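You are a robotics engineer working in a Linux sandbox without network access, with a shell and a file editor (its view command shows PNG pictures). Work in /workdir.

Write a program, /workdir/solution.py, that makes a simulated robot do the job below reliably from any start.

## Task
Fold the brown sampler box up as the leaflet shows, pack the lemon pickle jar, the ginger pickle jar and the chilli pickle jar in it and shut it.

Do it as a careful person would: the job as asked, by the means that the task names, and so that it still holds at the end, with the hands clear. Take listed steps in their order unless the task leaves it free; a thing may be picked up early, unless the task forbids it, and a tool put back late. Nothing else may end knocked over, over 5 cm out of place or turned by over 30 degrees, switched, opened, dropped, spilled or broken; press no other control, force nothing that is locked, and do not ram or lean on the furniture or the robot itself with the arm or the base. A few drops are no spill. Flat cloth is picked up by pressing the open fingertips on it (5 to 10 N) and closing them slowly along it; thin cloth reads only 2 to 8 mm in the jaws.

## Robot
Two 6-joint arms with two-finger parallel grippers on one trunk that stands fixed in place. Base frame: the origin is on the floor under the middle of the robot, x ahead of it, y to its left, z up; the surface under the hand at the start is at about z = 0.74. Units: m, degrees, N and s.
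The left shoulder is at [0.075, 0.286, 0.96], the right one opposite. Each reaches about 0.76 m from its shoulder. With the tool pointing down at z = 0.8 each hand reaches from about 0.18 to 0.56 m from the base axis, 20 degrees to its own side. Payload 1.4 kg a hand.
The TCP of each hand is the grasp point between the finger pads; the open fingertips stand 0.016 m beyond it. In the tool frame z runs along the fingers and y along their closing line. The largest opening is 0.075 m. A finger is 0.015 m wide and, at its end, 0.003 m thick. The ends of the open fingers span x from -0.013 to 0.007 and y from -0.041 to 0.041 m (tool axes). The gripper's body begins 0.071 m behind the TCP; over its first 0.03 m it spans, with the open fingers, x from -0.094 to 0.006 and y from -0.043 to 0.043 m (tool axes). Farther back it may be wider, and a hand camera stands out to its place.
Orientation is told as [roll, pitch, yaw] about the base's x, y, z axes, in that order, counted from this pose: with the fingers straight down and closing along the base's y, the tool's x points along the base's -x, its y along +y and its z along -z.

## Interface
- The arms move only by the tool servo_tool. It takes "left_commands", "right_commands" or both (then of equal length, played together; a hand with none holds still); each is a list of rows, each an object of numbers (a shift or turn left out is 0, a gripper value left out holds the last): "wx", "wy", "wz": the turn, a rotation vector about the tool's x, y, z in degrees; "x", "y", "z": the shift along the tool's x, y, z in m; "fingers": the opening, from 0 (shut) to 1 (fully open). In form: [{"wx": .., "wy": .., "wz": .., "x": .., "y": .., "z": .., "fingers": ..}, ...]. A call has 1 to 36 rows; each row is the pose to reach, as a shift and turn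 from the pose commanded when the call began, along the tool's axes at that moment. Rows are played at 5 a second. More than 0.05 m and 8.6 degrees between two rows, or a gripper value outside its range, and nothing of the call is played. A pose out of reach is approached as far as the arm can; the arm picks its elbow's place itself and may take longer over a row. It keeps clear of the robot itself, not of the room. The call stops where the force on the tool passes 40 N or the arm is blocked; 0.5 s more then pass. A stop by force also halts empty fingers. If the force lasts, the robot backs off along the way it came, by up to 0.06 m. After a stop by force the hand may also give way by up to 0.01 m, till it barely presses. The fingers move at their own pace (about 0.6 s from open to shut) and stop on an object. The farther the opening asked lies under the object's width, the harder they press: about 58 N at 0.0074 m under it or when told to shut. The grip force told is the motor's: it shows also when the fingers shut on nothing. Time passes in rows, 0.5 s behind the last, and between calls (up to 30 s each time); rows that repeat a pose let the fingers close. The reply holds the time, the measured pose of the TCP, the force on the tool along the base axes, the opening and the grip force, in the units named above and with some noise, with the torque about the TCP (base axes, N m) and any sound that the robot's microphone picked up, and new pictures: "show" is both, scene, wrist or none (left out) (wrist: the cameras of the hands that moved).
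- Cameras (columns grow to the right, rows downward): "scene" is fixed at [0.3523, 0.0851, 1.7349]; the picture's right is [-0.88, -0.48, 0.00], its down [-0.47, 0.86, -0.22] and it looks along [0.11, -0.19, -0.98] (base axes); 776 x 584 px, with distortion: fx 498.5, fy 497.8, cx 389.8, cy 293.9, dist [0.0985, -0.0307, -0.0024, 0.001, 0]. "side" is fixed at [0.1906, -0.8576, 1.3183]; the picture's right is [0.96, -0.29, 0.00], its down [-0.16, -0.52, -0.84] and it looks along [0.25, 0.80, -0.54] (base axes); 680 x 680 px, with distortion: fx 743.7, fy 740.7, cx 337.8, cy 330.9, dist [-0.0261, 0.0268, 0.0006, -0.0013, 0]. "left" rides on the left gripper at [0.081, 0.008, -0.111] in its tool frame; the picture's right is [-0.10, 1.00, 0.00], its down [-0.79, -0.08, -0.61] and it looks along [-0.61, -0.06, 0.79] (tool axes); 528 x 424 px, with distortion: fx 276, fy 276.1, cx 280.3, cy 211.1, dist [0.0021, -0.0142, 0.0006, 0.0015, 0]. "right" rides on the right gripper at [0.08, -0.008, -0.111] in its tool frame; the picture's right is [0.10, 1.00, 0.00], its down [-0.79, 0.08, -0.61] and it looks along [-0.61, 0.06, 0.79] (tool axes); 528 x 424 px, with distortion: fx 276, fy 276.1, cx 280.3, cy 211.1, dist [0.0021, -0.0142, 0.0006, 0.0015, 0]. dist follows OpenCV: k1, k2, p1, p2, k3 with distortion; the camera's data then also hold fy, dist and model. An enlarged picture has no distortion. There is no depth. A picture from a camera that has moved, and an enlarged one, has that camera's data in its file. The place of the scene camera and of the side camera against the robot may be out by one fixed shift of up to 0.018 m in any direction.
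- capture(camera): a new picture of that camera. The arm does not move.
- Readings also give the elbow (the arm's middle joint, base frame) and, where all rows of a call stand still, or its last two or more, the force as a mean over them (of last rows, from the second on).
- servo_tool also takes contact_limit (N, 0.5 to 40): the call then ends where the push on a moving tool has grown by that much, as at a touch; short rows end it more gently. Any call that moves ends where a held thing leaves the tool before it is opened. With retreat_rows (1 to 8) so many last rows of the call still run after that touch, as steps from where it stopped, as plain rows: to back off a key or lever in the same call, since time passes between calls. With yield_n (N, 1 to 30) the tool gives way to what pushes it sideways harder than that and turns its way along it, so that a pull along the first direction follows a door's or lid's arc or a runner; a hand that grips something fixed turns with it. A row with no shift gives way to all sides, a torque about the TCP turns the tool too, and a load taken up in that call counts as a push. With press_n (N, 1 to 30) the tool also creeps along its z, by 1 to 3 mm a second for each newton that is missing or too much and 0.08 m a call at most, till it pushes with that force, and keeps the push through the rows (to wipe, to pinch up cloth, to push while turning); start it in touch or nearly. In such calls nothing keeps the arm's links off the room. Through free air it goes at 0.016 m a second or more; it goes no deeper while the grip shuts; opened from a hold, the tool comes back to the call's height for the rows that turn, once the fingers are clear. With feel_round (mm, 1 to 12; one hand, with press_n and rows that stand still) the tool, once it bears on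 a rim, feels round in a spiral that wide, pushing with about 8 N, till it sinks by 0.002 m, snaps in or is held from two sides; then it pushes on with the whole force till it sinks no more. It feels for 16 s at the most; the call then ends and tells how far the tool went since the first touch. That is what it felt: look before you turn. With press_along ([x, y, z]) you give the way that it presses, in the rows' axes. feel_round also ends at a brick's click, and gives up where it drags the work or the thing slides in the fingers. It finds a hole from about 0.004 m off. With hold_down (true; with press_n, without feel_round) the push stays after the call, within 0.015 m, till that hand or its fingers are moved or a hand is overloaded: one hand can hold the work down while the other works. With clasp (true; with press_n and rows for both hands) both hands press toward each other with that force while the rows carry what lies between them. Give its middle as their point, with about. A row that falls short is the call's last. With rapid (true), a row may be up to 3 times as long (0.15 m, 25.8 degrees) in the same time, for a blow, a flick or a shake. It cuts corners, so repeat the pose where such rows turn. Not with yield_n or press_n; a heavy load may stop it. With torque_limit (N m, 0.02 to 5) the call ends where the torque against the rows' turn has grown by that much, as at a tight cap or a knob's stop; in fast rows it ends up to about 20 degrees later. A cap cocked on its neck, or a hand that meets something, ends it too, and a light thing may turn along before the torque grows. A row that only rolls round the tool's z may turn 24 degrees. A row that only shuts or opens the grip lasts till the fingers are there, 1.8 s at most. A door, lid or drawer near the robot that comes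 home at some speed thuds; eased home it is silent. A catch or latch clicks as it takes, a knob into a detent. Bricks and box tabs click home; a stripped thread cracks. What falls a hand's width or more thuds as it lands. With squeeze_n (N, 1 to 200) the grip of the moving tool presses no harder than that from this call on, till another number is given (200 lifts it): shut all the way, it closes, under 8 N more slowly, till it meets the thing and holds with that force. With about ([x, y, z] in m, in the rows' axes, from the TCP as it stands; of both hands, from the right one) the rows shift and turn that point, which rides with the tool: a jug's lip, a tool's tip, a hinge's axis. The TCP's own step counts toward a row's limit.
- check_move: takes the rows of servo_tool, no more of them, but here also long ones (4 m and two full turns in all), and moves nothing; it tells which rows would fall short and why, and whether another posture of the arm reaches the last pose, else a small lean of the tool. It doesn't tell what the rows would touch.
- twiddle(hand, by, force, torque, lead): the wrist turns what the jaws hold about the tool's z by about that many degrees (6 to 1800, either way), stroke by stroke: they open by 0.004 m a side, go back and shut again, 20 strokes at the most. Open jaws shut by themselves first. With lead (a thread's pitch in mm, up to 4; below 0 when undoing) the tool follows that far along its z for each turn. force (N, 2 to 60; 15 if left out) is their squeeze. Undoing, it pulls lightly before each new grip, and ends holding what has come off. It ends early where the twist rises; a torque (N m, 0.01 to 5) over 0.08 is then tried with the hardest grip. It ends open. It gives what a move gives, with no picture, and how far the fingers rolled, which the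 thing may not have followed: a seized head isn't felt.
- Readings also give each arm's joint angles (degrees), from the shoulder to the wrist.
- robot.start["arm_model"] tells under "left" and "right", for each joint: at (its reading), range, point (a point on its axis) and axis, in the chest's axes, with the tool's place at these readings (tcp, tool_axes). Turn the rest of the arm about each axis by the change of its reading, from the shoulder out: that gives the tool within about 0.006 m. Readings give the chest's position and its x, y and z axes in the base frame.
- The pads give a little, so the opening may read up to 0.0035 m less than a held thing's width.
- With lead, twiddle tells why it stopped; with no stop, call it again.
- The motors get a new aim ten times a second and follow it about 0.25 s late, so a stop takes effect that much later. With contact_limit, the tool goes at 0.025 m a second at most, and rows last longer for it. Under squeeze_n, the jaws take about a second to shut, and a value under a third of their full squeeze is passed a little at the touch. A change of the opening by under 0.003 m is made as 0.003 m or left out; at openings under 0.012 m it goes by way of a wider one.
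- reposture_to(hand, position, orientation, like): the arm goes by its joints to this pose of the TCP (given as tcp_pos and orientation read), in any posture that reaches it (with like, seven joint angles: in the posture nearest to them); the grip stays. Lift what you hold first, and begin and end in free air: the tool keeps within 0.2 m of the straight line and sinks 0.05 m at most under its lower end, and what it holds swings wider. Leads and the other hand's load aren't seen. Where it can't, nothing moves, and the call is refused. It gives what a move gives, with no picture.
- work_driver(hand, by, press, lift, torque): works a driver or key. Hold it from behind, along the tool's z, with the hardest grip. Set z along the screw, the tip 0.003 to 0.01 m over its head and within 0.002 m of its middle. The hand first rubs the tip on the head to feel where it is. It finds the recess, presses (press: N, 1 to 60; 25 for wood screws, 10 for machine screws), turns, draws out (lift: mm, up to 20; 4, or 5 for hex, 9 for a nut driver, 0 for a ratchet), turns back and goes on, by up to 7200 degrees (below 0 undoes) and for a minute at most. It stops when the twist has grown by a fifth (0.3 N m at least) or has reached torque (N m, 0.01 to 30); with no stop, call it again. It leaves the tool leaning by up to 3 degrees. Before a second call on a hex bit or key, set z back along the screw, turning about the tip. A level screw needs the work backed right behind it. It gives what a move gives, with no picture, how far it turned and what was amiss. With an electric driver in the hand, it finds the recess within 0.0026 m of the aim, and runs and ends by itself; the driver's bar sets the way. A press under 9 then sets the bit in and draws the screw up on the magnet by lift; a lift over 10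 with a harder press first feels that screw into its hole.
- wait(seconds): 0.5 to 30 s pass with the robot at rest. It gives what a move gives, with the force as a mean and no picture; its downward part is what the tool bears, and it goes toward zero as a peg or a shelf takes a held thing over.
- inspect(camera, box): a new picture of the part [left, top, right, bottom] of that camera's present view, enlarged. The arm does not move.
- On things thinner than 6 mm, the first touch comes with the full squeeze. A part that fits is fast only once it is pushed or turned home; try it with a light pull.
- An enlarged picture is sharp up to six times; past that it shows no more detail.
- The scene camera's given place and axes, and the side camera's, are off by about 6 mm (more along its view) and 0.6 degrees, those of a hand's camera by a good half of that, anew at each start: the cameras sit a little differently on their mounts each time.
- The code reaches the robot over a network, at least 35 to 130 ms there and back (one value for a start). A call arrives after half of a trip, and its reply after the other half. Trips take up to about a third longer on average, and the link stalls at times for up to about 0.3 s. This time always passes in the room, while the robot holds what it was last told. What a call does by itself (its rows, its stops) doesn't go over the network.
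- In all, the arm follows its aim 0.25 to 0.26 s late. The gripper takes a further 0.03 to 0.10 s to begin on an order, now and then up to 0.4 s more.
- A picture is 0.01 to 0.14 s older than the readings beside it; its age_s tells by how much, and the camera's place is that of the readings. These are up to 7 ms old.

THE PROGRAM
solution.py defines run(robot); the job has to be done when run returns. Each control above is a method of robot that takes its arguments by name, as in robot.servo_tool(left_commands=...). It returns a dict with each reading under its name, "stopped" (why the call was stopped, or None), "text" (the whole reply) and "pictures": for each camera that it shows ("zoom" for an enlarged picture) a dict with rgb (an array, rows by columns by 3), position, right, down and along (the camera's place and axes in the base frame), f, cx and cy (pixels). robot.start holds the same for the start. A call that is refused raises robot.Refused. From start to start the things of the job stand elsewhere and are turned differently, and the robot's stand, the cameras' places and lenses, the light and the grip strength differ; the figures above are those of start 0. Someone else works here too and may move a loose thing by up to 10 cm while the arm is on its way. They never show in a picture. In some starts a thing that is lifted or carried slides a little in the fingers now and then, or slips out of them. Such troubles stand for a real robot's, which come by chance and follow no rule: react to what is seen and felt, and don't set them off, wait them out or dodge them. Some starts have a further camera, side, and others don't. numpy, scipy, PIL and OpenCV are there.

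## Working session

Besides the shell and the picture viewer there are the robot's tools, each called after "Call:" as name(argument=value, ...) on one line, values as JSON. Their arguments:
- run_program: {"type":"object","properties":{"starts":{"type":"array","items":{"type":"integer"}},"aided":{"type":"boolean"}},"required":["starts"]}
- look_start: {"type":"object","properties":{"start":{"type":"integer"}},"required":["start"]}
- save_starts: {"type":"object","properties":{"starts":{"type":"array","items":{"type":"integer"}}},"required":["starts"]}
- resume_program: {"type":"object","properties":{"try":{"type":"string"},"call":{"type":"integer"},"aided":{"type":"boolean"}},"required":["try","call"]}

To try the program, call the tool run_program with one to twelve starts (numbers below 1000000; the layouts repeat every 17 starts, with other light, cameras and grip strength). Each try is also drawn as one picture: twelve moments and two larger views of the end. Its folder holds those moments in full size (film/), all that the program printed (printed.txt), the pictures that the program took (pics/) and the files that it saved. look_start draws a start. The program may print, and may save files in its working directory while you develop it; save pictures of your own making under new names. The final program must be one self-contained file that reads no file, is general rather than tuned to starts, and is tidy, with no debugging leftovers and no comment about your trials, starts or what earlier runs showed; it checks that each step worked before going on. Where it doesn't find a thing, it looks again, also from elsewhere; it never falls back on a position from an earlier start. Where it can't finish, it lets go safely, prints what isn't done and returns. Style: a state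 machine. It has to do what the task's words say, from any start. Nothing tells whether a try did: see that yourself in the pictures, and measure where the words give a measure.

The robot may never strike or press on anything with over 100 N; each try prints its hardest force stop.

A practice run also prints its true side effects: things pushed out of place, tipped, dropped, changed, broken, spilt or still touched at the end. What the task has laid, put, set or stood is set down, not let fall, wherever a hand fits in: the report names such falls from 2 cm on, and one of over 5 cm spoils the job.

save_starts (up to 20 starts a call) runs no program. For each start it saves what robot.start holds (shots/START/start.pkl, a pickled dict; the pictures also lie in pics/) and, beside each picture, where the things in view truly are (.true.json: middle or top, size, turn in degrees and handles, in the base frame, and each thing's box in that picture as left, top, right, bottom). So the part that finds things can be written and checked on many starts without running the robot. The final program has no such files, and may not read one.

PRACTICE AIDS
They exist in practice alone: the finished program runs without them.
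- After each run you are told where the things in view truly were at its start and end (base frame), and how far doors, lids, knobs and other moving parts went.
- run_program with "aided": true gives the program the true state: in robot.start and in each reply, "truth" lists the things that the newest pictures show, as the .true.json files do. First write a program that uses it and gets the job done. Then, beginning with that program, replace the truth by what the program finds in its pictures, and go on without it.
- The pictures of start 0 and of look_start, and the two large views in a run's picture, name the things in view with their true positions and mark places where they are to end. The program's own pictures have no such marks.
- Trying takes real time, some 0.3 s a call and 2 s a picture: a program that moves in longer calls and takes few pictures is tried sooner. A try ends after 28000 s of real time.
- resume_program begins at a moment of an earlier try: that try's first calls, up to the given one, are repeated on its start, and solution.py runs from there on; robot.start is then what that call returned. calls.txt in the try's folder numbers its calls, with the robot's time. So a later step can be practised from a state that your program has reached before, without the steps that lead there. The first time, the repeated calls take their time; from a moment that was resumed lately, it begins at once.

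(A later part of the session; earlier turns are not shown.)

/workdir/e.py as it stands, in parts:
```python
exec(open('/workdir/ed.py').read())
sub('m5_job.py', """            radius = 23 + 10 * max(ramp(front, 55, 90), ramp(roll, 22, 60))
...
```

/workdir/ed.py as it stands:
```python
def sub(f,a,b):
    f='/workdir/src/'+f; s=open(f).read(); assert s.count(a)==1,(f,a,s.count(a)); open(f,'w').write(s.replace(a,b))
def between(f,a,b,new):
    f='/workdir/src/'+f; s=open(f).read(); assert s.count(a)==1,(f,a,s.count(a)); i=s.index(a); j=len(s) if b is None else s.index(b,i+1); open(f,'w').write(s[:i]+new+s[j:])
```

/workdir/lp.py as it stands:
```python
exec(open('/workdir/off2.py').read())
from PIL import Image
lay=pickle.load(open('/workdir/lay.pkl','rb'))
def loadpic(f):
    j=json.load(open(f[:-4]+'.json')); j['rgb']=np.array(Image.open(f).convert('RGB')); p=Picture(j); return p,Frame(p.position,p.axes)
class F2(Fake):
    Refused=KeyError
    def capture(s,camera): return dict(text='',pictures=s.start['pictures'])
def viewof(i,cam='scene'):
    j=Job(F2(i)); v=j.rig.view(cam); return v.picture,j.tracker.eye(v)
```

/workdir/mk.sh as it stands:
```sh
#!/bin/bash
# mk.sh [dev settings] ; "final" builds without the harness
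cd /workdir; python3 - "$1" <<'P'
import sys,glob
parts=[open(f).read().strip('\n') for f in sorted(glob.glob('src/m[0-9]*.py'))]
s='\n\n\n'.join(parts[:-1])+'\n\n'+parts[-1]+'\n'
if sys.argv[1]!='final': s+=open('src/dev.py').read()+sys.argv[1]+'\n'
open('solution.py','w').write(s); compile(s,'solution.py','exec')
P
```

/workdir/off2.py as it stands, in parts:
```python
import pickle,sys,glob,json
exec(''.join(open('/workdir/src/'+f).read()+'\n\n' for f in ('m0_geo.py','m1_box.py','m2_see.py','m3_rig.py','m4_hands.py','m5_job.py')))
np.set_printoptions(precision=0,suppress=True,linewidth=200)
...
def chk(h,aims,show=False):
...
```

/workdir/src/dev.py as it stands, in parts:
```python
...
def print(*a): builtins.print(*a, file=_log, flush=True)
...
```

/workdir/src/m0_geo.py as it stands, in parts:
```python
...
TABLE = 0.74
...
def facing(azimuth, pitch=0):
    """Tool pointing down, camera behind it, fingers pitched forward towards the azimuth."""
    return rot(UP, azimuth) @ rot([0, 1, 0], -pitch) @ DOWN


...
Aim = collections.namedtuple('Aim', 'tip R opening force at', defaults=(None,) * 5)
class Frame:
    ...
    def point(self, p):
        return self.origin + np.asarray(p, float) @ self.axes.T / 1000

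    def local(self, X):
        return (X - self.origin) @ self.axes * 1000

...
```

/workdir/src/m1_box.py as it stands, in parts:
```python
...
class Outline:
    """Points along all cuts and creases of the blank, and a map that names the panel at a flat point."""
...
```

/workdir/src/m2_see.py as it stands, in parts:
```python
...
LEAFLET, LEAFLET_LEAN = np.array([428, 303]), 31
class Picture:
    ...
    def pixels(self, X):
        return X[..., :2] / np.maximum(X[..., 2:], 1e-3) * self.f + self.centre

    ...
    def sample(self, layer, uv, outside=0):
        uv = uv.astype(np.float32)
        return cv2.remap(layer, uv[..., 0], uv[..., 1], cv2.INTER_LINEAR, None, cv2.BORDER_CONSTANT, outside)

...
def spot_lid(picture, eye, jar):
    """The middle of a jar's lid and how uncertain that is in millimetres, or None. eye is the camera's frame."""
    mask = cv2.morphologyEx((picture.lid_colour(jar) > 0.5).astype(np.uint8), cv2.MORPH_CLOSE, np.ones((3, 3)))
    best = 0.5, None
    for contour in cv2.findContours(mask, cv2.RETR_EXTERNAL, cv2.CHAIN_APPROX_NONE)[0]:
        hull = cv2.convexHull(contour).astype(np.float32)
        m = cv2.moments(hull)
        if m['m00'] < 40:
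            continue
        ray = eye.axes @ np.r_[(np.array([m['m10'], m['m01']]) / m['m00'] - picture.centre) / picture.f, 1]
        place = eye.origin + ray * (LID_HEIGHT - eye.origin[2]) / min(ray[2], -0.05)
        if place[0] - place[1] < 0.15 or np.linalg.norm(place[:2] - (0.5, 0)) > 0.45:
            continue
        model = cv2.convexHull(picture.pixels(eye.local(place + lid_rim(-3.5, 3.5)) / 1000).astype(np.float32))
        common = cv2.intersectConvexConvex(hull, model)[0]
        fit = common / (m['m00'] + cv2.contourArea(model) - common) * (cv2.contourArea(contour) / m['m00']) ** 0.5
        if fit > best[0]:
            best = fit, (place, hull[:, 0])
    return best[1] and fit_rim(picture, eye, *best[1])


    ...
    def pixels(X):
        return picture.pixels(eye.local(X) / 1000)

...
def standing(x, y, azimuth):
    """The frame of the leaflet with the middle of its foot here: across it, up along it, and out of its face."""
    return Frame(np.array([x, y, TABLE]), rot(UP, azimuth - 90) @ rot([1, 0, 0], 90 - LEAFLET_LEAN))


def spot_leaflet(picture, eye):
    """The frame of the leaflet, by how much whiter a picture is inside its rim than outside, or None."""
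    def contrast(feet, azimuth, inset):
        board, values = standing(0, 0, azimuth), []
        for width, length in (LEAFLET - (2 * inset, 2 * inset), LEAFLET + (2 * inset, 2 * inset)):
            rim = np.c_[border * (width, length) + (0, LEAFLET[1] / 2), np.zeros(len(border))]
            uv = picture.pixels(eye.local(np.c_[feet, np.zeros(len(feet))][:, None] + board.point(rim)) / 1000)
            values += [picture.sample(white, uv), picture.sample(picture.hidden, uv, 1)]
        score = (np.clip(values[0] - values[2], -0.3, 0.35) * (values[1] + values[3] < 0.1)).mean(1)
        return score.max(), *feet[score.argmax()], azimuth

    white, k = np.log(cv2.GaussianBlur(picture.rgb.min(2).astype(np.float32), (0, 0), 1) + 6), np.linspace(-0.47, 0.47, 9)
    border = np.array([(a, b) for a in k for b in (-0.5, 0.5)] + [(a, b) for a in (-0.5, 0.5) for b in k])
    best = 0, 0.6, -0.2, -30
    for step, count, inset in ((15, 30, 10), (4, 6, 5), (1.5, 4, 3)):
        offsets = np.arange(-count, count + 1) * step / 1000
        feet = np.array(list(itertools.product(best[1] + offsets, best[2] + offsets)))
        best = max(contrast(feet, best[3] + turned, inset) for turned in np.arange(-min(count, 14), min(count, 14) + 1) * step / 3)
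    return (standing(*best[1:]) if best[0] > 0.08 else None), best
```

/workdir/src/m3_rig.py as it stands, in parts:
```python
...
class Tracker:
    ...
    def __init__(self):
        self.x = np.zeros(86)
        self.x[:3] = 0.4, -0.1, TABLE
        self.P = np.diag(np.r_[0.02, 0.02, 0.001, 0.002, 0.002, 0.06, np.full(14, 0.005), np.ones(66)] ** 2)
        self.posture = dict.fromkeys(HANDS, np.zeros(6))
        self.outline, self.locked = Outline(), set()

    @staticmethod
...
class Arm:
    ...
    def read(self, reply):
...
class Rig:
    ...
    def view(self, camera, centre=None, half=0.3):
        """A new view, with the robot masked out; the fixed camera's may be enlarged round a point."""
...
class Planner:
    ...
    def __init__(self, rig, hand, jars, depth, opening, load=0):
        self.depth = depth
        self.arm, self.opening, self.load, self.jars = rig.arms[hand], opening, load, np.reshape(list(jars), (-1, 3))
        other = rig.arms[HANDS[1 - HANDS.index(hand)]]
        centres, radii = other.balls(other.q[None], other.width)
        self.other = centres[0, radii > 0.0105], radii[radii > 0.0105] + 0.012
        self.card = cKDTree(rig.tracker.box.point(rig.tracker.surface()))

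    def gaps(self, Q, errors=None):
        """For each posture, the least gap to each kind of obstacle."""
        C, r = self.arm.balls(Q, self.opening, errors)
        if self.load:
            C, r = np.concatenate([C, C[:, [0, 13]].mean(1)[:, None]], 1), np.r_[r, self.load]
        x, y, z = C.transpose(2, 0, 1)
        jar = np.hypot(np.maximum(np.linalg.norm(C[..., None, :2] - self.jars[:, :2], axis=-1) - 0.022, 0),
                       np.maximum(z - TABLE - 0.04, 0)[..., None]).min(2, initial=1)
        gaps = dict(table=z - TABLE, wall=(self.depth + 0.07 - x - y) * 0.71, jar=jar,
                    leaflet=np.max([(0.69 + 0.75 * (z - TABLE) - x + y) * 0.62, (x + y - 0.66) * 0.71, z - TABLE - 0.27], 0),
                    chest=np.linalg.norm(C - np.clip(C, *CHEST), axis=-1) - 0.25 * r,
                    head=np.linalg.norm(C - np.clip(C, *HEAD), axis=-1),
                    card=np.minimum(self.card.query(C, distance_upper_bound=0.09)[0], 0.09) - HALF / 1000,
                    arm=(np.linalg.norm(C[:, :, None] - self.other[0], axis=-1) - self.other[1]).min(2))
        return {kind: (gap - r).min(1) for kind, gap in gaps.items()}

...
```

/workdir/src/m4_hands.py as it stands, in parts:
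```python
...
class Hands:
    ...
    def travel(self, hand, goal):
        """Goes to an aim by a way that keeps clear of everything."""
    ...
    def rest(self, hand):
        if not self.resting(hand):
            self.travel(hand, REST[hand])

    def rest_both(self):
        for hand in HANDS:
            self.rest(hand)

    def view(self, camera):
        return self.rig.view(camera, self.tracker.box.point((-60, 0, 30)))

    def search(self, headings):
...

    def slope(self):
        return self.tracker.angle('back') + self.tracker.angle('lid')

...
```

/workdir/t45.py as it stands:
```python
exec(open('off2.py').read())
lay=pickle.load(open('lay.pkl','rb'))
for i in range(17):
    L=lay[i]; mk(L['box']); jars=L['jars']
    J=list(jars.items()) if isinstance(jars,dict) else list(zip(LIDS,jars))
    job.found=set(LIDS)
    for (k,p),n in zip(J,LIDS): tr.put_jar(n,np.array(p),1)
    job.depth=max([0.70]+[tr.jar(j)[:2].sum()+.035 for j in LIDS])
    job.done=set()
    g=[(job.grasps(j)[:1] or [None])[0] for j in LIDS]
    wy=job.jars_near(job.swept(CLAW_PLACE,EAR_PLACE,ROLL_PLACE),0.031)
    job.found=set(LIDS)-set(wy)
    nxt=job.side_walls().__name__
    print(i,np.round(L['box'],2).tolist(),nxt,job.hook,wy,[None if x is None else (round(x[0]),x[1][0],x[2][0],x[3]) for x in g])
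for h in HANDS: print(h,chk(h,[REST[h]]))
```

View /workdir/v/a.png

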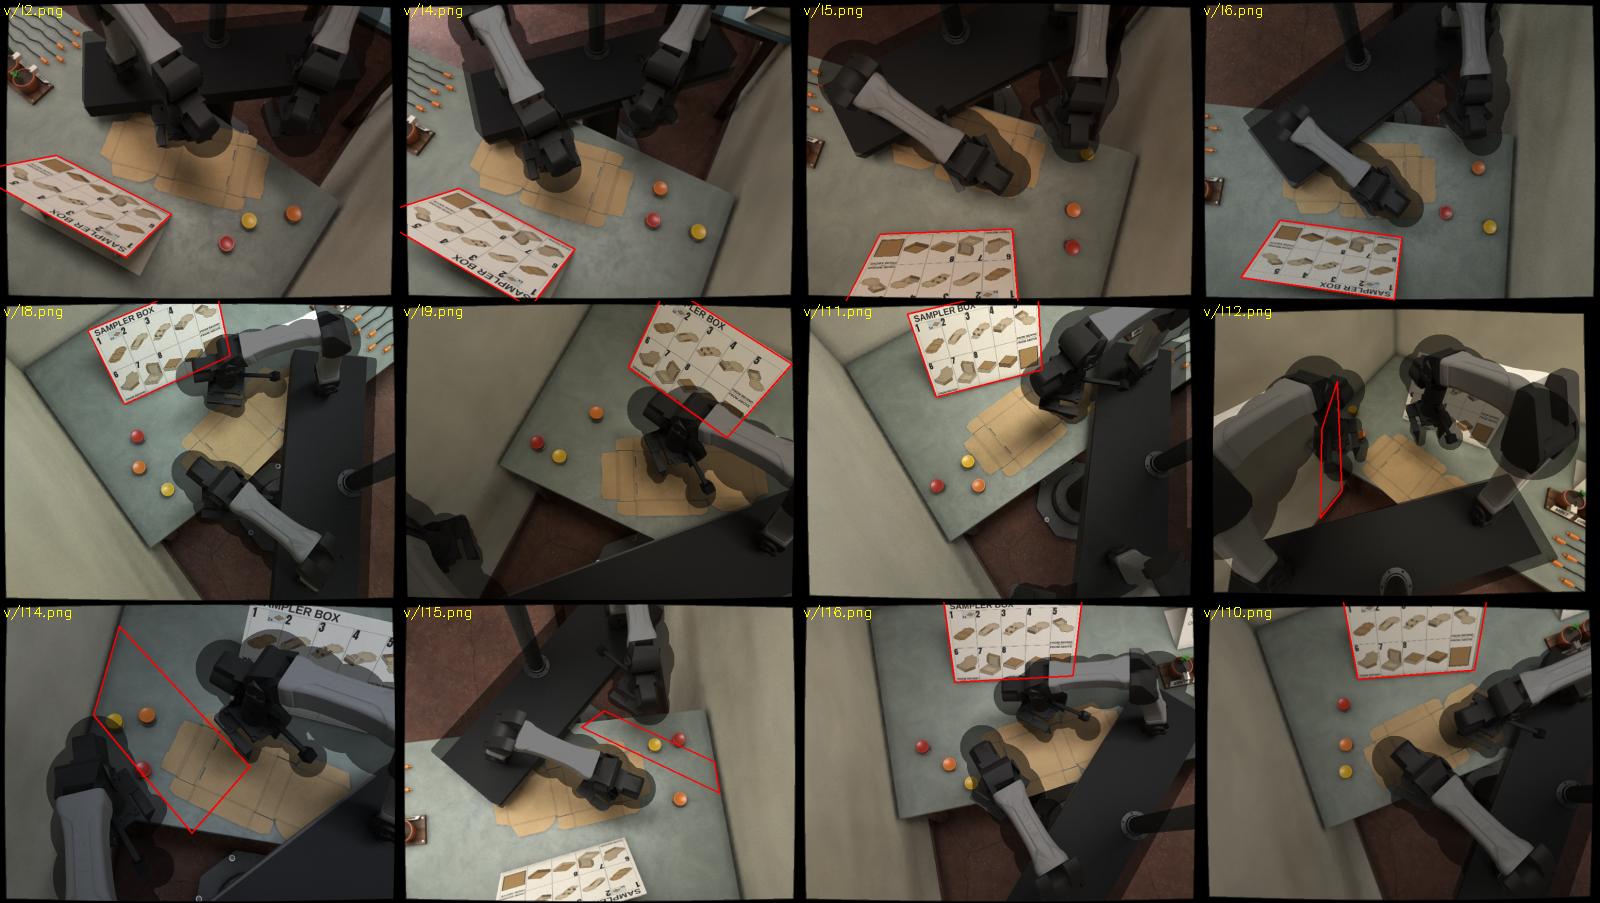

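```bash
cd /workdir && python3 - <<'E'
exec(open('/workdir/ed.py').read())
s=open('src/m2_see.py').read(); s=s[:s.index('def spot_leaflet')]+'''def spot_leaflet(sights):
    """The frame of the leaflet, by how much whiter the pictures are inside its rim than outside, or None."""
    def contrast(feet, azimuth, inset):
        board, score = standing(0, 0, azimuth), 0
        rims = [board.point(border * (*(LEAFLET + 2 * grown), 0) + (0, LEAFLET[1] / 2, 0)) + feet[:, None] for grown in (-inset, inset)]
        for (picture, eye), white in zip(sights, whiteness):
            inner, outer = (picture.pixels(eye.local(rim) / 1000) for rim in rims)
            seen = picture.sample(picture.hidden, inner, 1) + picture.sample(picture.hidden, outer, 1) < 0.1
            score += (np.clip(picture.sample(white, inner) - picture.sample(white, outer), -0.3, 0.35) * seen).mean(1)
        return score.max(), *feet[score.argmax(), :2], azimuth

    whiteness = [np.log(cv2.GaussianBlur(picture.rgb.min(2).astype(np.float32), (0, 0), 1) + 6) for picture, _ in sights]
    border = np.array([point for a in np.linspace(-0.47, 0.47, 9) for b in (-0.5, 0.5) for point in ((a, b, 0), (b, a, 0))])
    best = 0, 0.55, -0.35, -45
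    for step, count, inset in ((12, 22, 11), (3, 6, 6)):
        offsets, turns = np.arange(-count, count + 1) * step / 1000, np.arange(-count // 2, count // 2 + 1) * step / 3
        feet = np.array(list(itertools.product(best[1] + offsets, best[2] + offsets, [0])))
        best = max(contrast(feet, best[3] + turned, inset) for turned in turns)
    return standing(*best[1:]) if best[0] > 0.2 else None
'''; open('src/m2_see.py','w').write(s)
sub('m3_rig.py',"""        self.outline, self.locked = Outline(), set()
""","""        self.outline, self.locked, self.leaflet = Outline(), set(), None
""")
sub('m3_rig.py',"""        self.depth = depth
""","""        self.depth, self.leaflet = depth, rig.tracker.leaflet
""")
sub('m3_rig.py',"""        gaps = dict(table=z - TABLE, wall=(self.depth + 0.07 - x - y) * 0.71, jar=jar,
                    leaflet=np.max([(0.69 + 0.75 * (z - TABLE) - x + y) * 0.62, (x + y - 0.66) * 0.71, z - TABLE - 0.27], 0),
""","""        leaflet = (0.69 + 0.75 * (z - TABLE) - x + y) * 0.62
        if self.leaflet:
            across, _, before = self.leaflet.local(C).transpose(2, 0, 1)
            leaflet = np.max([before, np.abs(across) - LEAFLET[0] / 2], 0) / 1000 - 0.008
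        gaps = dict(table=z - TABLE, wall=(self.depth + 0.07 - x - y) * 0.71, jar=jar, leaflet=np.maximum(leaflet, z - TABLE - 0.27),
""")
sub('m4_hands.py',"""    def slope(self):
""","""    def find_leaflet(self):
        \"\"\"Sees where the leaflet stands. Until then the hands keep away from the whole far side of the table.\"\"\"
        views = [self.rig.view('scene')]
        for y, azimuth in ((0.08, -50), (0.0, -40)):
            if not self.tracker.leaflet:
                self.travel('left', Aim(np.array([0.3, y, 0.97]), facing(azimuth, 25), 75))
                views.append(self.rig.view('left'))
                self.tracker.leaflet = spot_leaflet([(view.picture, self.tracker.eye(view)) for view in views])
        self.rest('left')

    def slope(self):
""")
sub('m5_job.py',"""            self.rest(hand)
        return self.clear_table

    def clear_table""","""            self.rest(hand)
        self.find_leaflet()
        return self.clear_table

    def clear_table""")
E
cat > t48.py <<'E'
exec(open('lp.py').read())
import time
src=open('src/m2_see.py').read(); exec(src[src.index('def spot_leaflet'):].replace("return standing(*best[1:]) if best[0] > 0.2 else None","return best"))
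R={}
for i in range(17):
    t=time.time(); b=spot_leaflet([viewof(i)]); print(i,'%.3f %.3f %.3f %.0f'%b,round(time.time()-t,1)); R[i]=b[1:]
pickle.dump(R,open('leaf.pkl','wb'))
print(chk('left',[Aim(np.array([0.3, y, 0.97]), facing(a, 25), 75) for y,a in ((0.08, -50), (0.0, -40))]))
E
python3 t48.py
```

```text
0 0.217 0.580 -0.383 -38 0.6
1 0.262 0.580 -0.353 -54 0.6
2 0.247 0.373 -0.386 -34 0.7
3 0.322 0.619 -0.329 -50 0.7
4 0.222 0.409 -0.413 -45 0.7
5 0.223 0.484 -0.338 -26 0.7
6 0.297 0.364 -0.419 -46 0.7
7 0.243 0.532 -0.299 -50 0.7
8 0.194 0.547 -0.335 -58 0.7
9 0.173 0.583 -0.302 -62 0.7
10 0.201 0.568 -0.224 -62 0.4
11 0.222 0.550 -0.251 -62 0.5
12 0.058 0.364 -0.458 1 0.6
13 0.320 0.634 -0.299 -33 0.7
14 0.078 0.382 -0.071 -87 0.6
15 0.187 0.412 -0.431 -35 0.4
16 0.163 0.541 -0.236 -54 0.6
(35, {'table': 229, 'wall': 210, 'jar': 950, 'leaflet': 339, 'chest': 138, 'head': 50, 'card': 38, 'arm': 250}, array([53., 10., 94., 52., 95., 11.]))
```

```bash
cd /workdir && sed -i "s/^    job.done=set()/    job.done=set(); tr.leaflet=standing(*pickle.load(open('leaf.pkl','rb'))[i]) if i not in (12,14) else None/" t45.py && python3 t45.py
```

```text
0 [0.34, -0.12, 58.0] claw_wall [-1, 0, 145] ['lemon'] [(12, 'r', 22, 0), (10, 'r', 30, 0), (13, 'l', 30, 0)]
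1 [0.38, -0.11, 41.0] claw_wall [-1, 0, 145] ['lemon', 'ginger', 'chilli'] [(15, 'l', 22, 0), (15, 'l', 22, 0), (12, 'l', 22, -25)]
2 [0.34, -0.08, 68.0] claw_wall [-1, 0, 145] ['lemon', 'chilli'] [(15, 'l', 22, 0), (13, 'l', 30, 0), (11, 'l', 38, 0)]
3 [0.43, -0.12, 70.0] claw_wall [-1, 0, 145] [] [(-14, 'l', 59, 0), (13, 'l', 30, 0), (13, 'l', 30, 0)]
4 [0.34, -0.21, 55.0] claw_wall [-1, 0, 145] ['ginger', 'chilli'] [(13, 'l', 30, 0), (15, 'l', 22, 0), (15, 'l', 22, 0)]
5 [0.31, -0.09, 46.0] claw_wall [-1, 0, 145] [] [(15, 'l', 22, 0), (13, 'l', 30, 0), (-1, 'l', 59, 25)]
6 [0.31, -0.19, 51.0] claw_wall [-1, 0, 145] ['ginger', 'chilli'] [(4, 'l', 50, 25), (15, 'l', 22, 0), (13, 'l', 30, 0)]
7 [0.4, -0.06, 16.0] claw_wall [-1, -25, 145] ['lemon', 'ginger', 'chilli'] [(11, 'l', 38, 0), (15, 'l', 22, 0), (13, 'l', 30, 0)]
8 [0.32, -0.12, 52.0] claw_wall [-1, 0, 145] ['lemon'] [(15, 'l', 22, 0), (8, 'l', 38, 25), (8, 'r', 38, 0)]
9 [0.34, -0.14, 71.0] claw_wall [-1, 0, 145] ['ginger'] [(15, 'l', 22, 0), (11, 'l', 38, 0), (13, 'l', 30, 0)]
10 [0.44, 0.02, 50.0] claw_wall [-1, -50, 145] [] [(13, 'l', 30, 0), (11, 'l', 38, 0), None]
11 [0.41, -0.08, 50.0] claw_wall [-1, 0, 145] ['lemon'] [(10, 'l', 22, 0), (15, 'l', 22, 0), (13, 'l', 30, 0)]
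12 [0.33, -0.13, 35.0] claw_wall [-1, -50, 145] ['ginger', 'chilli'] [(8, 'l', 45, 0), (15, 'l', 22, 0), (15, 'l', 22, 0)]
13 [0.5, -0.16, 65.0] pull_blank [-1, 0, 145] ['lemon', 'ginger'] [(10, 'l', 22, 0), (15, 'l', 22, 0), (-1, 'r', 50, 0)]
14 [0.38, -0.14, 30.0] claw_wall [1, 25, 138] ['chilli'] [(5, 'l', 45, 0), (-4, 'l', 50, -25), (14, 'l', 22, 0)]
15 [0.34, -0.19, 51.0] claw_wall [-1, 0, 145] ['lemon', 'ginger', 'chilli'] [(15, 'l', 22, 0), (11, 'l', 38, 0), (15, 'l', 22, 0)]
16 [0.34, -0.04, 52.0] claw_wall [-1, 0, 145] ['lemon'] [(10, 'l', 22, 0), (15, 'l', 22, 0), (13, 'l', 30, 0)]
left (15, {'table': 210, 'wall': 141, 'jar': 316, 'leaflet': 566, 'chest': 128, 'head': 100, 'card': 38, 'arm': 494}, array([  7.,  -4., 111.,  72.,  90.,   7.]))
right (15, {'table': 210, 'wall': 655, 'jar': 598, 'leaflet': 84, 'chest': 128, 'head': 116, 'card': 38, 'arm': 494}, array([-25.,   2., 106.,  72.,  90., -25.]))
```

```bash
cd /workdir && ./mk.sh "WATCH={};RECOVER=True"
```

```text
(no output)
```

Call:
run_program(starts=[142,144,145,147,148,149,150,151,152,146], aided=true)

```text
start 142: the program ran to its end; ended at 38 s after 18 calls; force stops 0; side effects: none; picture: runs/112_start142/film.png
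truly, at the start (base frame, m): brown sampler box middle [0.31, -0.193, 0.741], turned 141.0 degrees; lemon pickle jar middle [0.668, -0.008, 0.76], turned 36.0 degrees; brown sampler box inside top [0.309, -0.194, 0.743], turned 141.0 degrees; ginger pickle jar middle [0.493, 0.093, 0.76], turned -131.0 degrees; chilli pickle jar middle [0.538, -0.091, 0.76], turned 83.0 degrees; brown sampler box right front ear middle [0.3, -0.038, 0.741], turned to -0.0 degrees (shut 90.0, open 0.0); brown sampler box inner wall middle [0.416, -0.064, 0.741], turned to 0.0 degrees (shut 90.0, open 0.0); brown sampler box wall top middle [0.399, -0.085, 0.741], turned to -0.0 degrees (shut 90.0, open 0.0); brown sampler box front wall middle [0.381, -0.107, 0.741], turned to -0.0 degrees (shut 90.0, open 0.0); brown sampler box right side middle [0.228, -0.125, 0.741], turned to 0.0 degrees (shut 90.0, open 0.0); brown sampler box back wall middle [0.24, -0.279, 0.741], turned to -0.0 degrees (shut 90.0, open 0.0); brown sampler box left side middle [0.392, -0.26, 0.741], turned to 0.0 degrees (shut 90.0, open 0.0); brown sampler box left back ear middle [0.322, -0.345, 0.741], turned to 0.0 degrees (shut 90.0, open 0.0); brown sampler box left front ear middle [0.464, -0.173, 0.741], turned to -0.0 degrees (shut 90.0, open 0.0); brown sampler box lid middle [0.172, -0.36, 0.741], turned to 0.0 degrees (shut 90.0, open 0.0); brown sampler box left lid wing middle [0.245, -0.424, 0.741], turned to 0.0 degrees (shut 90.0, open 0.0)
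truly, at the end (base frame, m): brown sampler box middle [0.31, -0.193, 0.741], turned 141.0 degrees; lemon pickle jar middle [0.668, -0.008, 0.76], turned 36.0 degrees; brown sampler box inside top [0.309, -0.194, 0.743], turned 141.0 degrees; ginger pickle jar middle [0.493, 0.093, 0.76], turned -131.0 degrees; chilli pickle jar middle [0.538, -0.091, 0.76], turned 83.0 degrees; leaflet middle [0.424, -0.474, 0.873], turned -137.0 degrees; brown sampler box left lid wing middle [0.245, -0.424, 0.741], turned to 0.0 degrees (shut 90.0, open 0.0); brown sampler box left back ear middle [0.322, -0.345, 0.741], turned to 0.0 degrees (shut 90.0, open 0.0); brown sampler box lid middle [0.172, -0.36, 0.741], turned to 0.0 degrees (shut 90.0, open 0.0); brown sampler box back wall middle [0.24, -0.279, 0.741], turned to -0.0 degrees (shut 90.0, open 0.0); brown sampler box lid flap middle [0.108, -0.439, 0.741], turned to 0.0 degrees (shut 90.0, open 0.0); brown sampler box right lid wing middle [0.096, -0.302, 0.741], turned to 0.0 degrees (shut 90.0, open 0.0); brown sampler box left side middle [0.392, -0.26, 0.741], turned to 0.0 degrees (shut 90.0, open 0.0); brown sampler box right back ear middle [0.158, -0.211, 0.741], turned to 0.0 degrees (shut 90.0, open 0.0); brown sampler box right side middle [0.228, -0.125, 0.741], turned to 0.0 degrees (shut 90.0, open 0.0); brown sampler box right front ear middle [0.3, -0.038, 0.741], turned to -0.0 degrees (shut 90.0, open 0.0)
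truly, parts that move: brown sampler box right front ear turns from 90 (shut) to 0 (open) degrees: -0 at the start, -0 to -0 on the way, -0 at the end; brown sampler box inner wall turns from 90 (shut) to 0 (open) degrees: 0 at the start, 0 to 0 on the way, 0 at the end; brown sampler box wall top turns from 90 (shut) to 0 (open) degrees: -0 at the start, -0 to -0 on the way, -0 at the end; brown sampler box front wall turns from 90 (shut) to 0 (open) degrees: -0 at the start, -0 to -0 on the way, -0 at the end; brown sampler box right side turns from 90 (shut) to 0 (open) degrees: 0 at the start, 0 to 0 on the way, 0 at the end; brown sampler box back wall turns from 90 (shut) to 0 (open) degrees: -0 at the start, -0 to -0 on the way, -0 at the end; brown sampler box left side turns from 90 (shut) to 0 (open) degrees: 0 at the start, 0 to 0 on the way, 0 at the end; brown sampler box left back ear turns from 90 (shut) to 0 (open) degrees: 0 at the start, 0 to 0 on the way, 0 at the end

start 144: the program ran to its end; ended at 38 s after 18 calls; force stops 0; side effects: none; picture: runs/112_start144/film.png
truly, at the start (base frame, m): brown sampler box middle [0.323, -0.123, 0.741], turned 142.0 degrees; lemon pickle jar middle [0.524, 0.084, 0.76], turned -119.0 degrees; brown sampler box inside top [0.322, -0.124, 0.743], turned 142.0 degrees; ginger pickle jar middle [0.63, 0.023, 0.76], turned 20.0 degrees; chilli pickle jar middle [0.655, -0.084, 0.76], turned -9.0 degrees; brown sampler box right front ear middle [0.308, 0.031, 0.741], turned to -0.0 degrees (shut 90.0, open 0.0); brown sampler box left side middle [0.407, -0.188, 0.741], turned to 0.0 degrees (shut 90.0, open 0.0); brown sampler box left back ear middle [0.34, -0.275, 0.741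], turned to 0.0 degrees (shut 90.0, open 0.0); brown sampler box back wall middle [0.255, -0.211, 0.741], turned to -0.0 degrees (shut 90.0, open 0.0); brown sampler box wall top middle [0.408, -0.013, 0.741], turned to -0.0 degrees (shut 90.0, open 0.0); brown sampler box inner wall middle [0.425, 0.009, 0.741], turned to 0.0 degrees (shut 90.0, open 0.0); brown sampler box front wall middle [0.391, -0.035, 0.741], turned to -0.0 degrees (shut 90.0, open 0.0); brown sampler box right side middle [0.239, -0.058, 0.741], turned to 0.0 degrees (shut 90.0, open 0.0); brown sampler box left front ear middle [0.476, -0.099, 0.741], turned to -0.0 degrees (shut 90.0, open 0.0); brown sampler box left lid wing middle [0.265, -0.356, 0.741], turned to 0.0 degrees (shut 90.0, open 0.0); brown sampler box lid middle [0.191, -0.295, 0.741], turned to 0.0 degrees (shut 90.0, open 0.0)
truly, at the end (base frame, m): brown sampler box middle [0.323, -0.123, 0.741], turned 142.0 degrees; lemon pickle jar middle [0.524, 0.084, 0.76], turned -119.0 degrees; brown sampler box inside top [0.322, -0.124, 0.743], turned 142.0 degrees; ginger pickle jar middle [0.63, 0.023, 0.76], turned 20.0 degrees; chilli pickle jar middle [0.655, -0.084, 0.76], turned -9.0 degrees; brown sampler box left lid wing middle [0.265, -0.356, 0.741], turned to 0.0 degrees (shut 90.0, open 0.0); brown sampler box lid middle [0.191, -0.295, 0.741], turned to 0.0 degrees (shut 90.0, open 0.0); brown sampler box lid flap middle [0.129, -0.376, 0.741], turned to 0.0 degrees (shut 90.0, open 0.0); brown sampler box left back ear middle [0.34, -0.275, 0.741], turned to 0.0 degrees (shut 90.0, open 0.0); brown sampler box back wall middle [0.255, -0.211, 0.741], turned to -0.0 degrees (shut 90.0, open 0.0); brown sampler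 box right lid wing middle [0.113, -0.239, 0.741], turned to 0.0 degrees (shut 90.0, open 0.0); brown sampler box right front ear middle [0.308, 0.031, 0.741], turned to -0.0 degrees (shut 90.0, open 0.0); brown sampler box left side middle [0.407, -0.188, 0.741], turned to 0.0 degrees (shut 90.0, open 0.0); leaflet middle [0.602, -0.399, 0.873], turned -147.0 degrees; brown sampler box right back ear middle [0.172, -0.146, 0.741], turned to 0.0 degrees (shut 90.0, open 0.0); brown sampler box inner wall middle [0.425, 0.009, 0.741], turned to 0.0 degrees (shut 90.0, open 0.0)
truly, parts that move: brown sampler box right front ear turns from 90 (shut) to 0 (open) degrees: -0 at the start, -0 to -0 on the way, -0 at the end; brown sampler box left side turns from 90 (shut) to 0 (open) degrees: 0 at the start, 0 to 0 on the way, 0 at the end; brown sampler box left back ear turns from 90 (shut) to 0 (open) degrees: 0 at the start, 0 to 0 on the way, 0 at the end; brown sampler box back wall turns from 90 (shut) to 0 (open) degrees: -0 at the start, -0 to -0 on the way, -0 at the end; brown sampler box wall top turns from 90 (shut) to 0 (open) degrees: -0 at the start, -0 to -0 on the way, -0 at the end; brown sampler box inner wall turns from 90 (shut) to 0 (open) degrees: 0 at the start, 0 to 0 on the way, 0 at the end; brown sampler box front wall turns from 90 (shut) to 0 (open) degrees: -0 at the start, -0 to -0 on the way, -0 at the end; brown sampler box right side turns from 90 (shut) to 0 (open) degrees: 0 at the start, 0 to 0 on the way, 0 at the end

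start 145: the program ran to its end; ended at 40 s after 18 calls; force stops 0; side effects: none; picture: runs/112_start145/film.png
truly, at the start (base frame, m): brown sampler box middle [0.344, -0.137, 0.741], turned 161.0 degrees; lemon pickle jar middle [0.504, 0.153, 0.76], turned 147.0 degrees; brown sampler box inside top [0.344, -0.138, 0.743], turned 161.0 degrees; ginger pickle jar middle [0.608, -0.008, 0.76], turned 120.0 degrees; chilli pickle jar middle [0.573, 0.207, 0.76], turned 24.0 degrees; brown sampler box right side middle [0.244, -0.102, 0.741], turned to 0.0 degrees (shut 90.0, open 0.0); brown sampler box back wall middle [0.308, -0.242, 0.741], turned to -0.0 degrees (shut 90.0, open 0.0); brown sampler box right back ear middle [0.208, -0.207, 0.741], turned to 0.0 degrees (shut 90.0, open 0.0); brown sampler box left side middle [0.445, -0.172, 0.741], turned to 0.0 degrees (shut 90.0, open 0.0); brown sampler box front wall middle [0.381, -0.032, 0.741], turned to -0.0 degrees (shut 90.0, open 0.0); brown sampler box left back ear middle [0.408, -0.276, 0.741], turned to 0.0 degrees (shut 90.0, open 0.0); brown sampler box right front ear middle [0.281, 0.004, 0.741], turned to -0.0 degrees (shut 90.0, open 0.0); brown sampler box wall top middle [0.39, -0.005, 0.741], turned to -0.0 degrees (shut 90.0, open 0.0); brown sampler box lid middle [0.273, -0.342, 0.741], turned to 0.0 degrees (shut 90.0, open 0.0); brown sampler box right lid wing middle [0.181, -0.314, 0.741], turned to 0.0 degrees (shut 90.0, open 0.0); brown sampler box inner wall middle [0.399, 0.021, 0.741], turned to 0.0 degrees (shut 90.0, open 0.0)
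truly, at the end (base frame, m): brown sampler box middle [0.344, -0.137, 0.741], turned 161.0 degrees; lemon pickle jar middle [0.504, 0.153, 0.76], turned 147.0 degrees; brown sampler box inside top [0.344, -0.138, 0.743], turned 161.0 degrees; ginger pickle jar middle [0.608, -0.008, 0.76], turned 120.0 degrees; chilli pickle jar middle [0.573, 0.207, 0.76], turned 24.0 degrees; brown sampler box lid flap middle [0.24, -0.438, 0.741], turned to 0.0 degrees (shut 90.0, open 0.0); brown sampler box lid middle [0.273, -0.342, 0.741], turned to 0.0 degrees (shut 90.0, open 0.0); brown sampler box left lid wing middle [0.363, -0.377, 0.741], turned to 0.0 degrees (shut 90.0, open 0.0); brown sampler box right lid wing middle [0.181, -0.314, 0.741], turned to 0.0 degrees (shut 90.0, open 0.0); brown sampler box back wall middle [0.308, -0.242, 0.741], turned to -0.0 degrees (shut 90.0, open 0.0); brown sampler box left back ear middle [0.408, -0.276, 0.741], turned to 0.0 degrees (shut 90.0, open 0.0); brown sampler box right back ear middle [0.208, -0.207, 0.741], turned to 0.0 degrees (shut 90.0, open 0.0); brown sampler box right front ear middle [0.281, 0.004, 0.741], turned to -0.0 degrees (shut 90.0, open 0.0); brown sampler box inner wall middle [0.399, 0.021, 0.741], turned to 0.0 degrees (shut 90.0, open 0.0); brown sampler box wall top middle [0.39, -0.005, 0.741], turned to -0.0 degrees (shut 90.0, open 0.0); leaflet middle [0.617, -0.374, 0.873], turned -149.0 degrees
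truly, parts that move: brown sampler box right side turns from 90 (shut) to 0 (open) degrees: 0 at the start, 0 to 0 on the way, 0 at the end; brown sampler box back wall turns from 90 (shut) to 0 (open) degrees: -0 at the start, -0 to -0 on the way, -0 at the end; brown sampler box right back ear turns from 90 (shut) to 0 (open) degrees: 0 at the start, 0 to 0 on the way, 0 at the end; brown sampler box left side turns from 90 (shut) to 0 (open) degrees: 0 at the start, 0 to 0 on the way, 0 at the end; brown sampler box front wall turns from 90 (shut) to 0 (open) degrees: -0 at the start, -0 to -0 on the way, -0 at the end; brown sampler box left back ear turns from 90 (shut) to 0 (open) degrees: 0 at the start, 0 to 0 on the way, 0 at the end; brown sampler box right front ear turns from 90 (shut) to 0 (open) degrees: -0 at the start, -0 to -0 on the way, -0 at the end; brown sampler box wall top turns from 90 (shut) to 0 (open) degrees: -0 at the start, -0 to -0 on the way, -0 at the end

start 147: the program ran to its end; ended at 43 s after 18 calls; force stops 0; side effects: none; picture: runs/112_start147/film.png
truly, at the start (base frame, m): brown sampler box middle [0.409, -0.085, 0.741], turned 140.0 degrees; lemon pickle jar middle [0.552, 0.082, 0.76], turned 103.0 degrees; brown sampler box inside top [0.408, -0.086, 0.743], turned 140.0 degrees; ginger pickle jar middle [0.499, 0.156, 0.76], turned -120.0 degrees; chilli pickle jar middle [0.634, 0.183, 0.76], turned 136.0 degrees; brown sampler box back wall middle [0.337, -0.17, 0.741], turned to -0.0 degrees (shut 90.0, open 0.0); brown sampler box right back ear middle [0.256, -0.102, 0.741], turned to 0.0 degrees (shut 90.0, open 0.0); brown sampler box right side middle [0.327, -0.017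, 0.741], turned to 0.0 degrees (shut 90.0, open 0.0); brown sampler box lid middle [0.269, -0.251, 0.741], turned to 0.0 degrees (shut 90.0, open 0.0); brown sampler box right lid wing middle [0.193, -0.192, 0.741], turned to 0.0 degrees (shut 90.0, open 0.0); brown sampler box left back ear middle [0.419, -0.238, 0.741], turned to 0.0 degrees (shut 90.0, open 0.0); brown sampler box left side middle [0.49, -0.153, 0.741], turned to 0.0 degrees (shut 90.0, open 0.0); brown sampler box left lid wing middle [0.34, -0.315, 0.741], turned to 0.0 degrees (shut 90.0, open 0.0); brown sampler box front wall middle [0.48, 0.0, 0.741], turned to -0.0 degrees (shut 90.0, open 0.0); brown sampler box right front ear middle [0.4, 0.069, 0.741], turned to -0.0 degrees (shut 90.0, open 0.0); brown sampler box wall top middle [0.498, 0.022, 0.741], turned to -0.0 degrees (shut 90.0, open 0.0)
truly, at the end (base frame, m): brown sampler box middle [0.409, -0.085, 0.741], turned 140.0 degrees; lemon pickle jar middle [0.552, 0.082, 0.76], turned 103.0 degrees; brown sampler box inside top [0.408, -0.086, 0.743], turned 140.0 degrees; ginger pickle jar middle [0.499, 0.156, 0.76], turned -120.0 degrees; chilli pickle jar middle [0.634, 0.183, 0.76], turned 136.0 degrees; brown sampler box lid flap middle [0.204, -0.329, 0.741], turned to 0.0 degrees (shut 90.0, open 0.0); brown sampler box left lid wing middle [0.34, -0.315, 0.741], turned to 0.0 degrees (shut 90.0, open 0.0); brown sampler box lid middle [0.269, -0.251, 0.741], turned to 0.0 degrees (shut 90.0, open 0.0); brown sampler box right front ear middle [0.4, 0.069, 0.741], turned to -0.0 degrees (shut 90.0, open 0.0); brown sampler box left back ear middle [0.419, -0.238, 0.741], turned to 0.0 degrees (shut 90.0, open 0.0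); brown sampler box right lid wing middle [0.193, -0.192, 0.741], turned to 0.0 degrees (shut 90.0, open 0.0); brown sampler box back wall middle [0.337, -0.17, 0.741], turned to -0.0 degrees (shut 90.0, open 0.0); leaflet middle [0.586, -0.33, 0.873], turned -152.0 degrees; brown sampler box right side middle [0.327, -0.017, 0.741], turned to 0.0 degrees (shut 90.0, open 0.0); brown sampler box right back ear middle [0.256, -0.102, 0.741], turned to 0.0 degrees (shut 90.0, open 0.0); brown sampler box inner wall middle [0.516, 0.043, 0.741], turned to 0.0 degrees (shut 90.0, open 0.0)
truly, parts that move: brown sampler box back wall turns from 90 (shut) to 0 (open) degrees: -0 at the start, -0 to -0 on the way, -0 at the end; brown sampler box right back ear turns from 90 (shut) to 0 (open) degrees: 0 at the start, 0 to 0 on the way, 0 at the end; brown sampler box right side turns from 90 (shut) to 0 (open) degrees: 0 at the start, 0 to 0 on the way, 0 at the end; brown sampler box lid turns from 90 (shut) to 0 (open) degrees: 0 at the start, 0 to 0 on the way, 0 at the end; brown sampler box right lid wing turns from 90 (shut) to 0 (open) degrees: 0 at the start, 0 to 0 on the way, 0 at the end; brown sampler box left back ear turns from 90 (shut) to 0 (open) degrees: 0 at the start, 0 to 0 on the way, 0 at the end; brown sampler box left side turns from 90 (shut) to 0 (open) degrees: 0 at the start, 0 to 0 on the way, 0 at the end; brown sampler box left lid wing turns from 90 (shut) to 0 (open) degrees: 0 at the start, 0 to 0 on the way, 0 at the end

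start 148: the program ran to its end; ended at 40 s after 18 calls; force stops 0; side effects: none; picture: runs/112_start148/film.png
truly, at the start (base frame, m): brown sampler box middle [0.327, -0.128, 0.741], turned 125.0 degrees; lemon pickle jar middle [0.685, 0.043, 0.76], turned 141.0 degrees; brown sampler box inside top [0.326, -0.129, 0.743], turned 125.0 degrees; ginger pickle jar middle [0.528, 0.029, 0.76], turned 2.0 degrees; chilli pickle jar middle [0.493, 0.122, 0.76], turned 64.0 degrees; brown sampler box right front ear middle [0.359, 0.023, 0.741], turned to -0.0 degrees (shut 90.0, open 0.0); brown sampler box right side middle [0.266, -0.041, 0.741], turned to -0.0 degrees (shut 90.0, open 0.0); brown sampler box front wall middle [0.418, -0.064, 0.741], turned to -0.0 degrees (shut 90.0, open 0.0); brown sampler box wall top middle [0.441, -0.048, 0.741], turned to -0.0 degrees (shut 90.0, open 0.0); brown sampler box inner wall middle [0.464, -0.032, 0.741], turned to 0.0 degrees (shut 90.0, open 0.0); brown sampler box back wall middle [0.236, -0.192, 0.741], turned to -0.0 degrees (shut 90.0, open 0.0); brown sampler box left side middle [0.388, -0.215, 0.741], turned to 0.0 degrees (shut 90.0, open 0.0); brown sampler box right back ear middle [0.176, -0.104, 0.741], turned to 0.0 degrees (shut 90.0, open 0.0); brown sampler box left back ear middle [0.297, -0.278, 0.741], turned to 0.0 degrees (shut 90.0, open 0.0); brown sampler box lid middle [0.149, -0.252, 0.741], turned to 0.0 degrees (shut 90.0, open 0.0); brown sampler box left front ear middle [0.48, -0.15, 0.741], turned to -0.0 degrees (shut 90.0, open 0.0)
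truly, at the end (base frame, m): brown sampler box middle [0.327, -0.128, 0.741], turned 125.0 degrees; lemon pickle jar middle [0.685, 0.043, 0.76], turned 141.0 degrees; brown sampler box inside top [0.326, -0.129, 0.743], turned 125.0 degrees; ginger pickle jar middle [0.528, 0.029, 0.76], turned 2.0 degrees; chilli pickle jar middle [0.493, 0.122, 0.76], turned 64.0 degrees; brown sampler box left lid wing middle [0.201, -0.333, 0.741], turned to 0.0 degrees (shut 90.0, open 0.0); brown sampler box left back ear middle [0.297, -0.278, 0.741], turned to 0.0 degrees (shut 90.0, open 0.0); brown sampler box lid middle [0.149, -0.252, 0.741], turned to 0.0 degrees (shut 90.0, open 0.0); leaflet middle [0.539, -0.413, 0.873], turned -129.0 degrees; brown sampler box back wall middle [0.236, -0.192, 0.741], turned to -0.0 degrees (shut 90.0, open 0.0); brown sampler box left side middle [0.388, -0.215, 0.741], turned to 0.0 degrees (shut 90.0, open 0.0); brown sampler box right front ear middle [0.359, 0.023, 0.741], turned to -0.0 degrees (shut 90.0, open 0.0); brown sampler box right side middle [0.266, -0.041, 0.741], turned to -0.0 degrees (shut 90.0, open 0.0); brown sampler box right lid wing middle [0.091, -0.175, 0.741], turned to 0.0 degrees (shut 90.0, open 0.0); brown sampler box right back ear middle [0.176, -0.104, 0.741], turned to 0.0 degrees (shut 90.0, open 0.0); brown sampler box inner wall middle [0.464, -0.032, 0.741], turned to 0.0 degrees (shut 90.0, open 0.0)
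truly, parts that move: brown sampler box right front ear turns from 90 (shut) to 0 (open) degrees: -0 at the start, -0 to -0 on the way, -0 at the end; brown sampler box right side turns from 90 (shut) to 0 (open) degrees: -0 at the start, -0 to -0 on the way, -0 at the end; brown sampler box front wall turns from 90 (shut) to 0 (open) degrees: -0 at the start, -0 to -0 on the way, -0 at the end; brown sampler box wall top turns from 90 (shut) to 0 (open) degrees: -0 at the start, -0 to -0 on the way, -0 at the end; brown sampler box inner wall turns from 90 (shut) to 0 (open) degrees: 0 at the start, 0 to 0 on the way, 0 at the end; brown sampler box back wall turns from 90 (shut) to 0 (open) degrees: -0 at the start, -0 to -0 on the way, -0 at the end; brown sampler box left side turns from 90 (shut) to 0 (open) degrees: 0 at the start, 0 to 0 on the way, 0 at the end; brown sampler box right back ear turns from 90 (shut) to 0 (open) degrees: 0 at the start, 0 to 0 on the way, 0 at the end

start 149: the program ran to its end; ended at 44 s after 20 calls; force stops 0; side effects: none; picture: runs/112_start149/film.png
truly, at the start (base frame, m): brown sampler box middle [0.503, -0.16, 0.741], turned 155.0 degrees; lemon pickle jar middle [0.582, 0.055, 0.76], turned 112.0 degrees; brown sampler box inside top [0.503, -0.162, 0.743], turned 155.0 degrees; ginger pickle jar middle [0.44, 0.176, 0.76], turned 132.0 degrees; chilli pickle jar middle [0.687, -0.004, 0.76], turned 164.0 degrees; brown sampler box right back ear middle [0.361, -0.217, 0.741], turned to 0.0 degrees (shut 90.0, open 0.0); brown sampler box right side middle [0.407, -0.116, 0.741], turned to 0.0 degrees (shut 90.0, open 0.0); brown sampler box right lid wing middle [0.324, -0.32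, 0.741], turned to 0.0 degrees (shut 90.0, open 0.0); brown sampler box back wall middle [0.457, -0.261, 0.741], turned to -0.0 degrees (shut 90.0, open 0.0); brown sampler box lid middle [0.413, -0.358, 0.741], turned to 0.0 degrees (shut 90.0, open 0.0); brown sampler box right front ear middle [0.454, -0.014, 0.741], turned to -0.0 degrees (shut 90.0, open 0.0); brown sampler box left back ear middle [0.553, -0.305, 0.741], turned to 0.0 degrees (shut 90.0, open 0.0); brown sampler box lid flap middle [0.37, -0.45, 0.741], turned to 0.0 degrees (shut 90.0, open 0.0); brown sampler box front wall middle [0.55, -0.059, 0.741], turned to -0.0 degrees (shut 90.0, open 0.0); brown sampler box left lid wing middle [0.499, -0.401, 0.741], turned to 0.0 degrees (shut 90.0, open 0.0); brown sampler box left side middle [0.6, -0.205, 0.741], turned to 0.0 degrees (shut 90.0, open 0.0)
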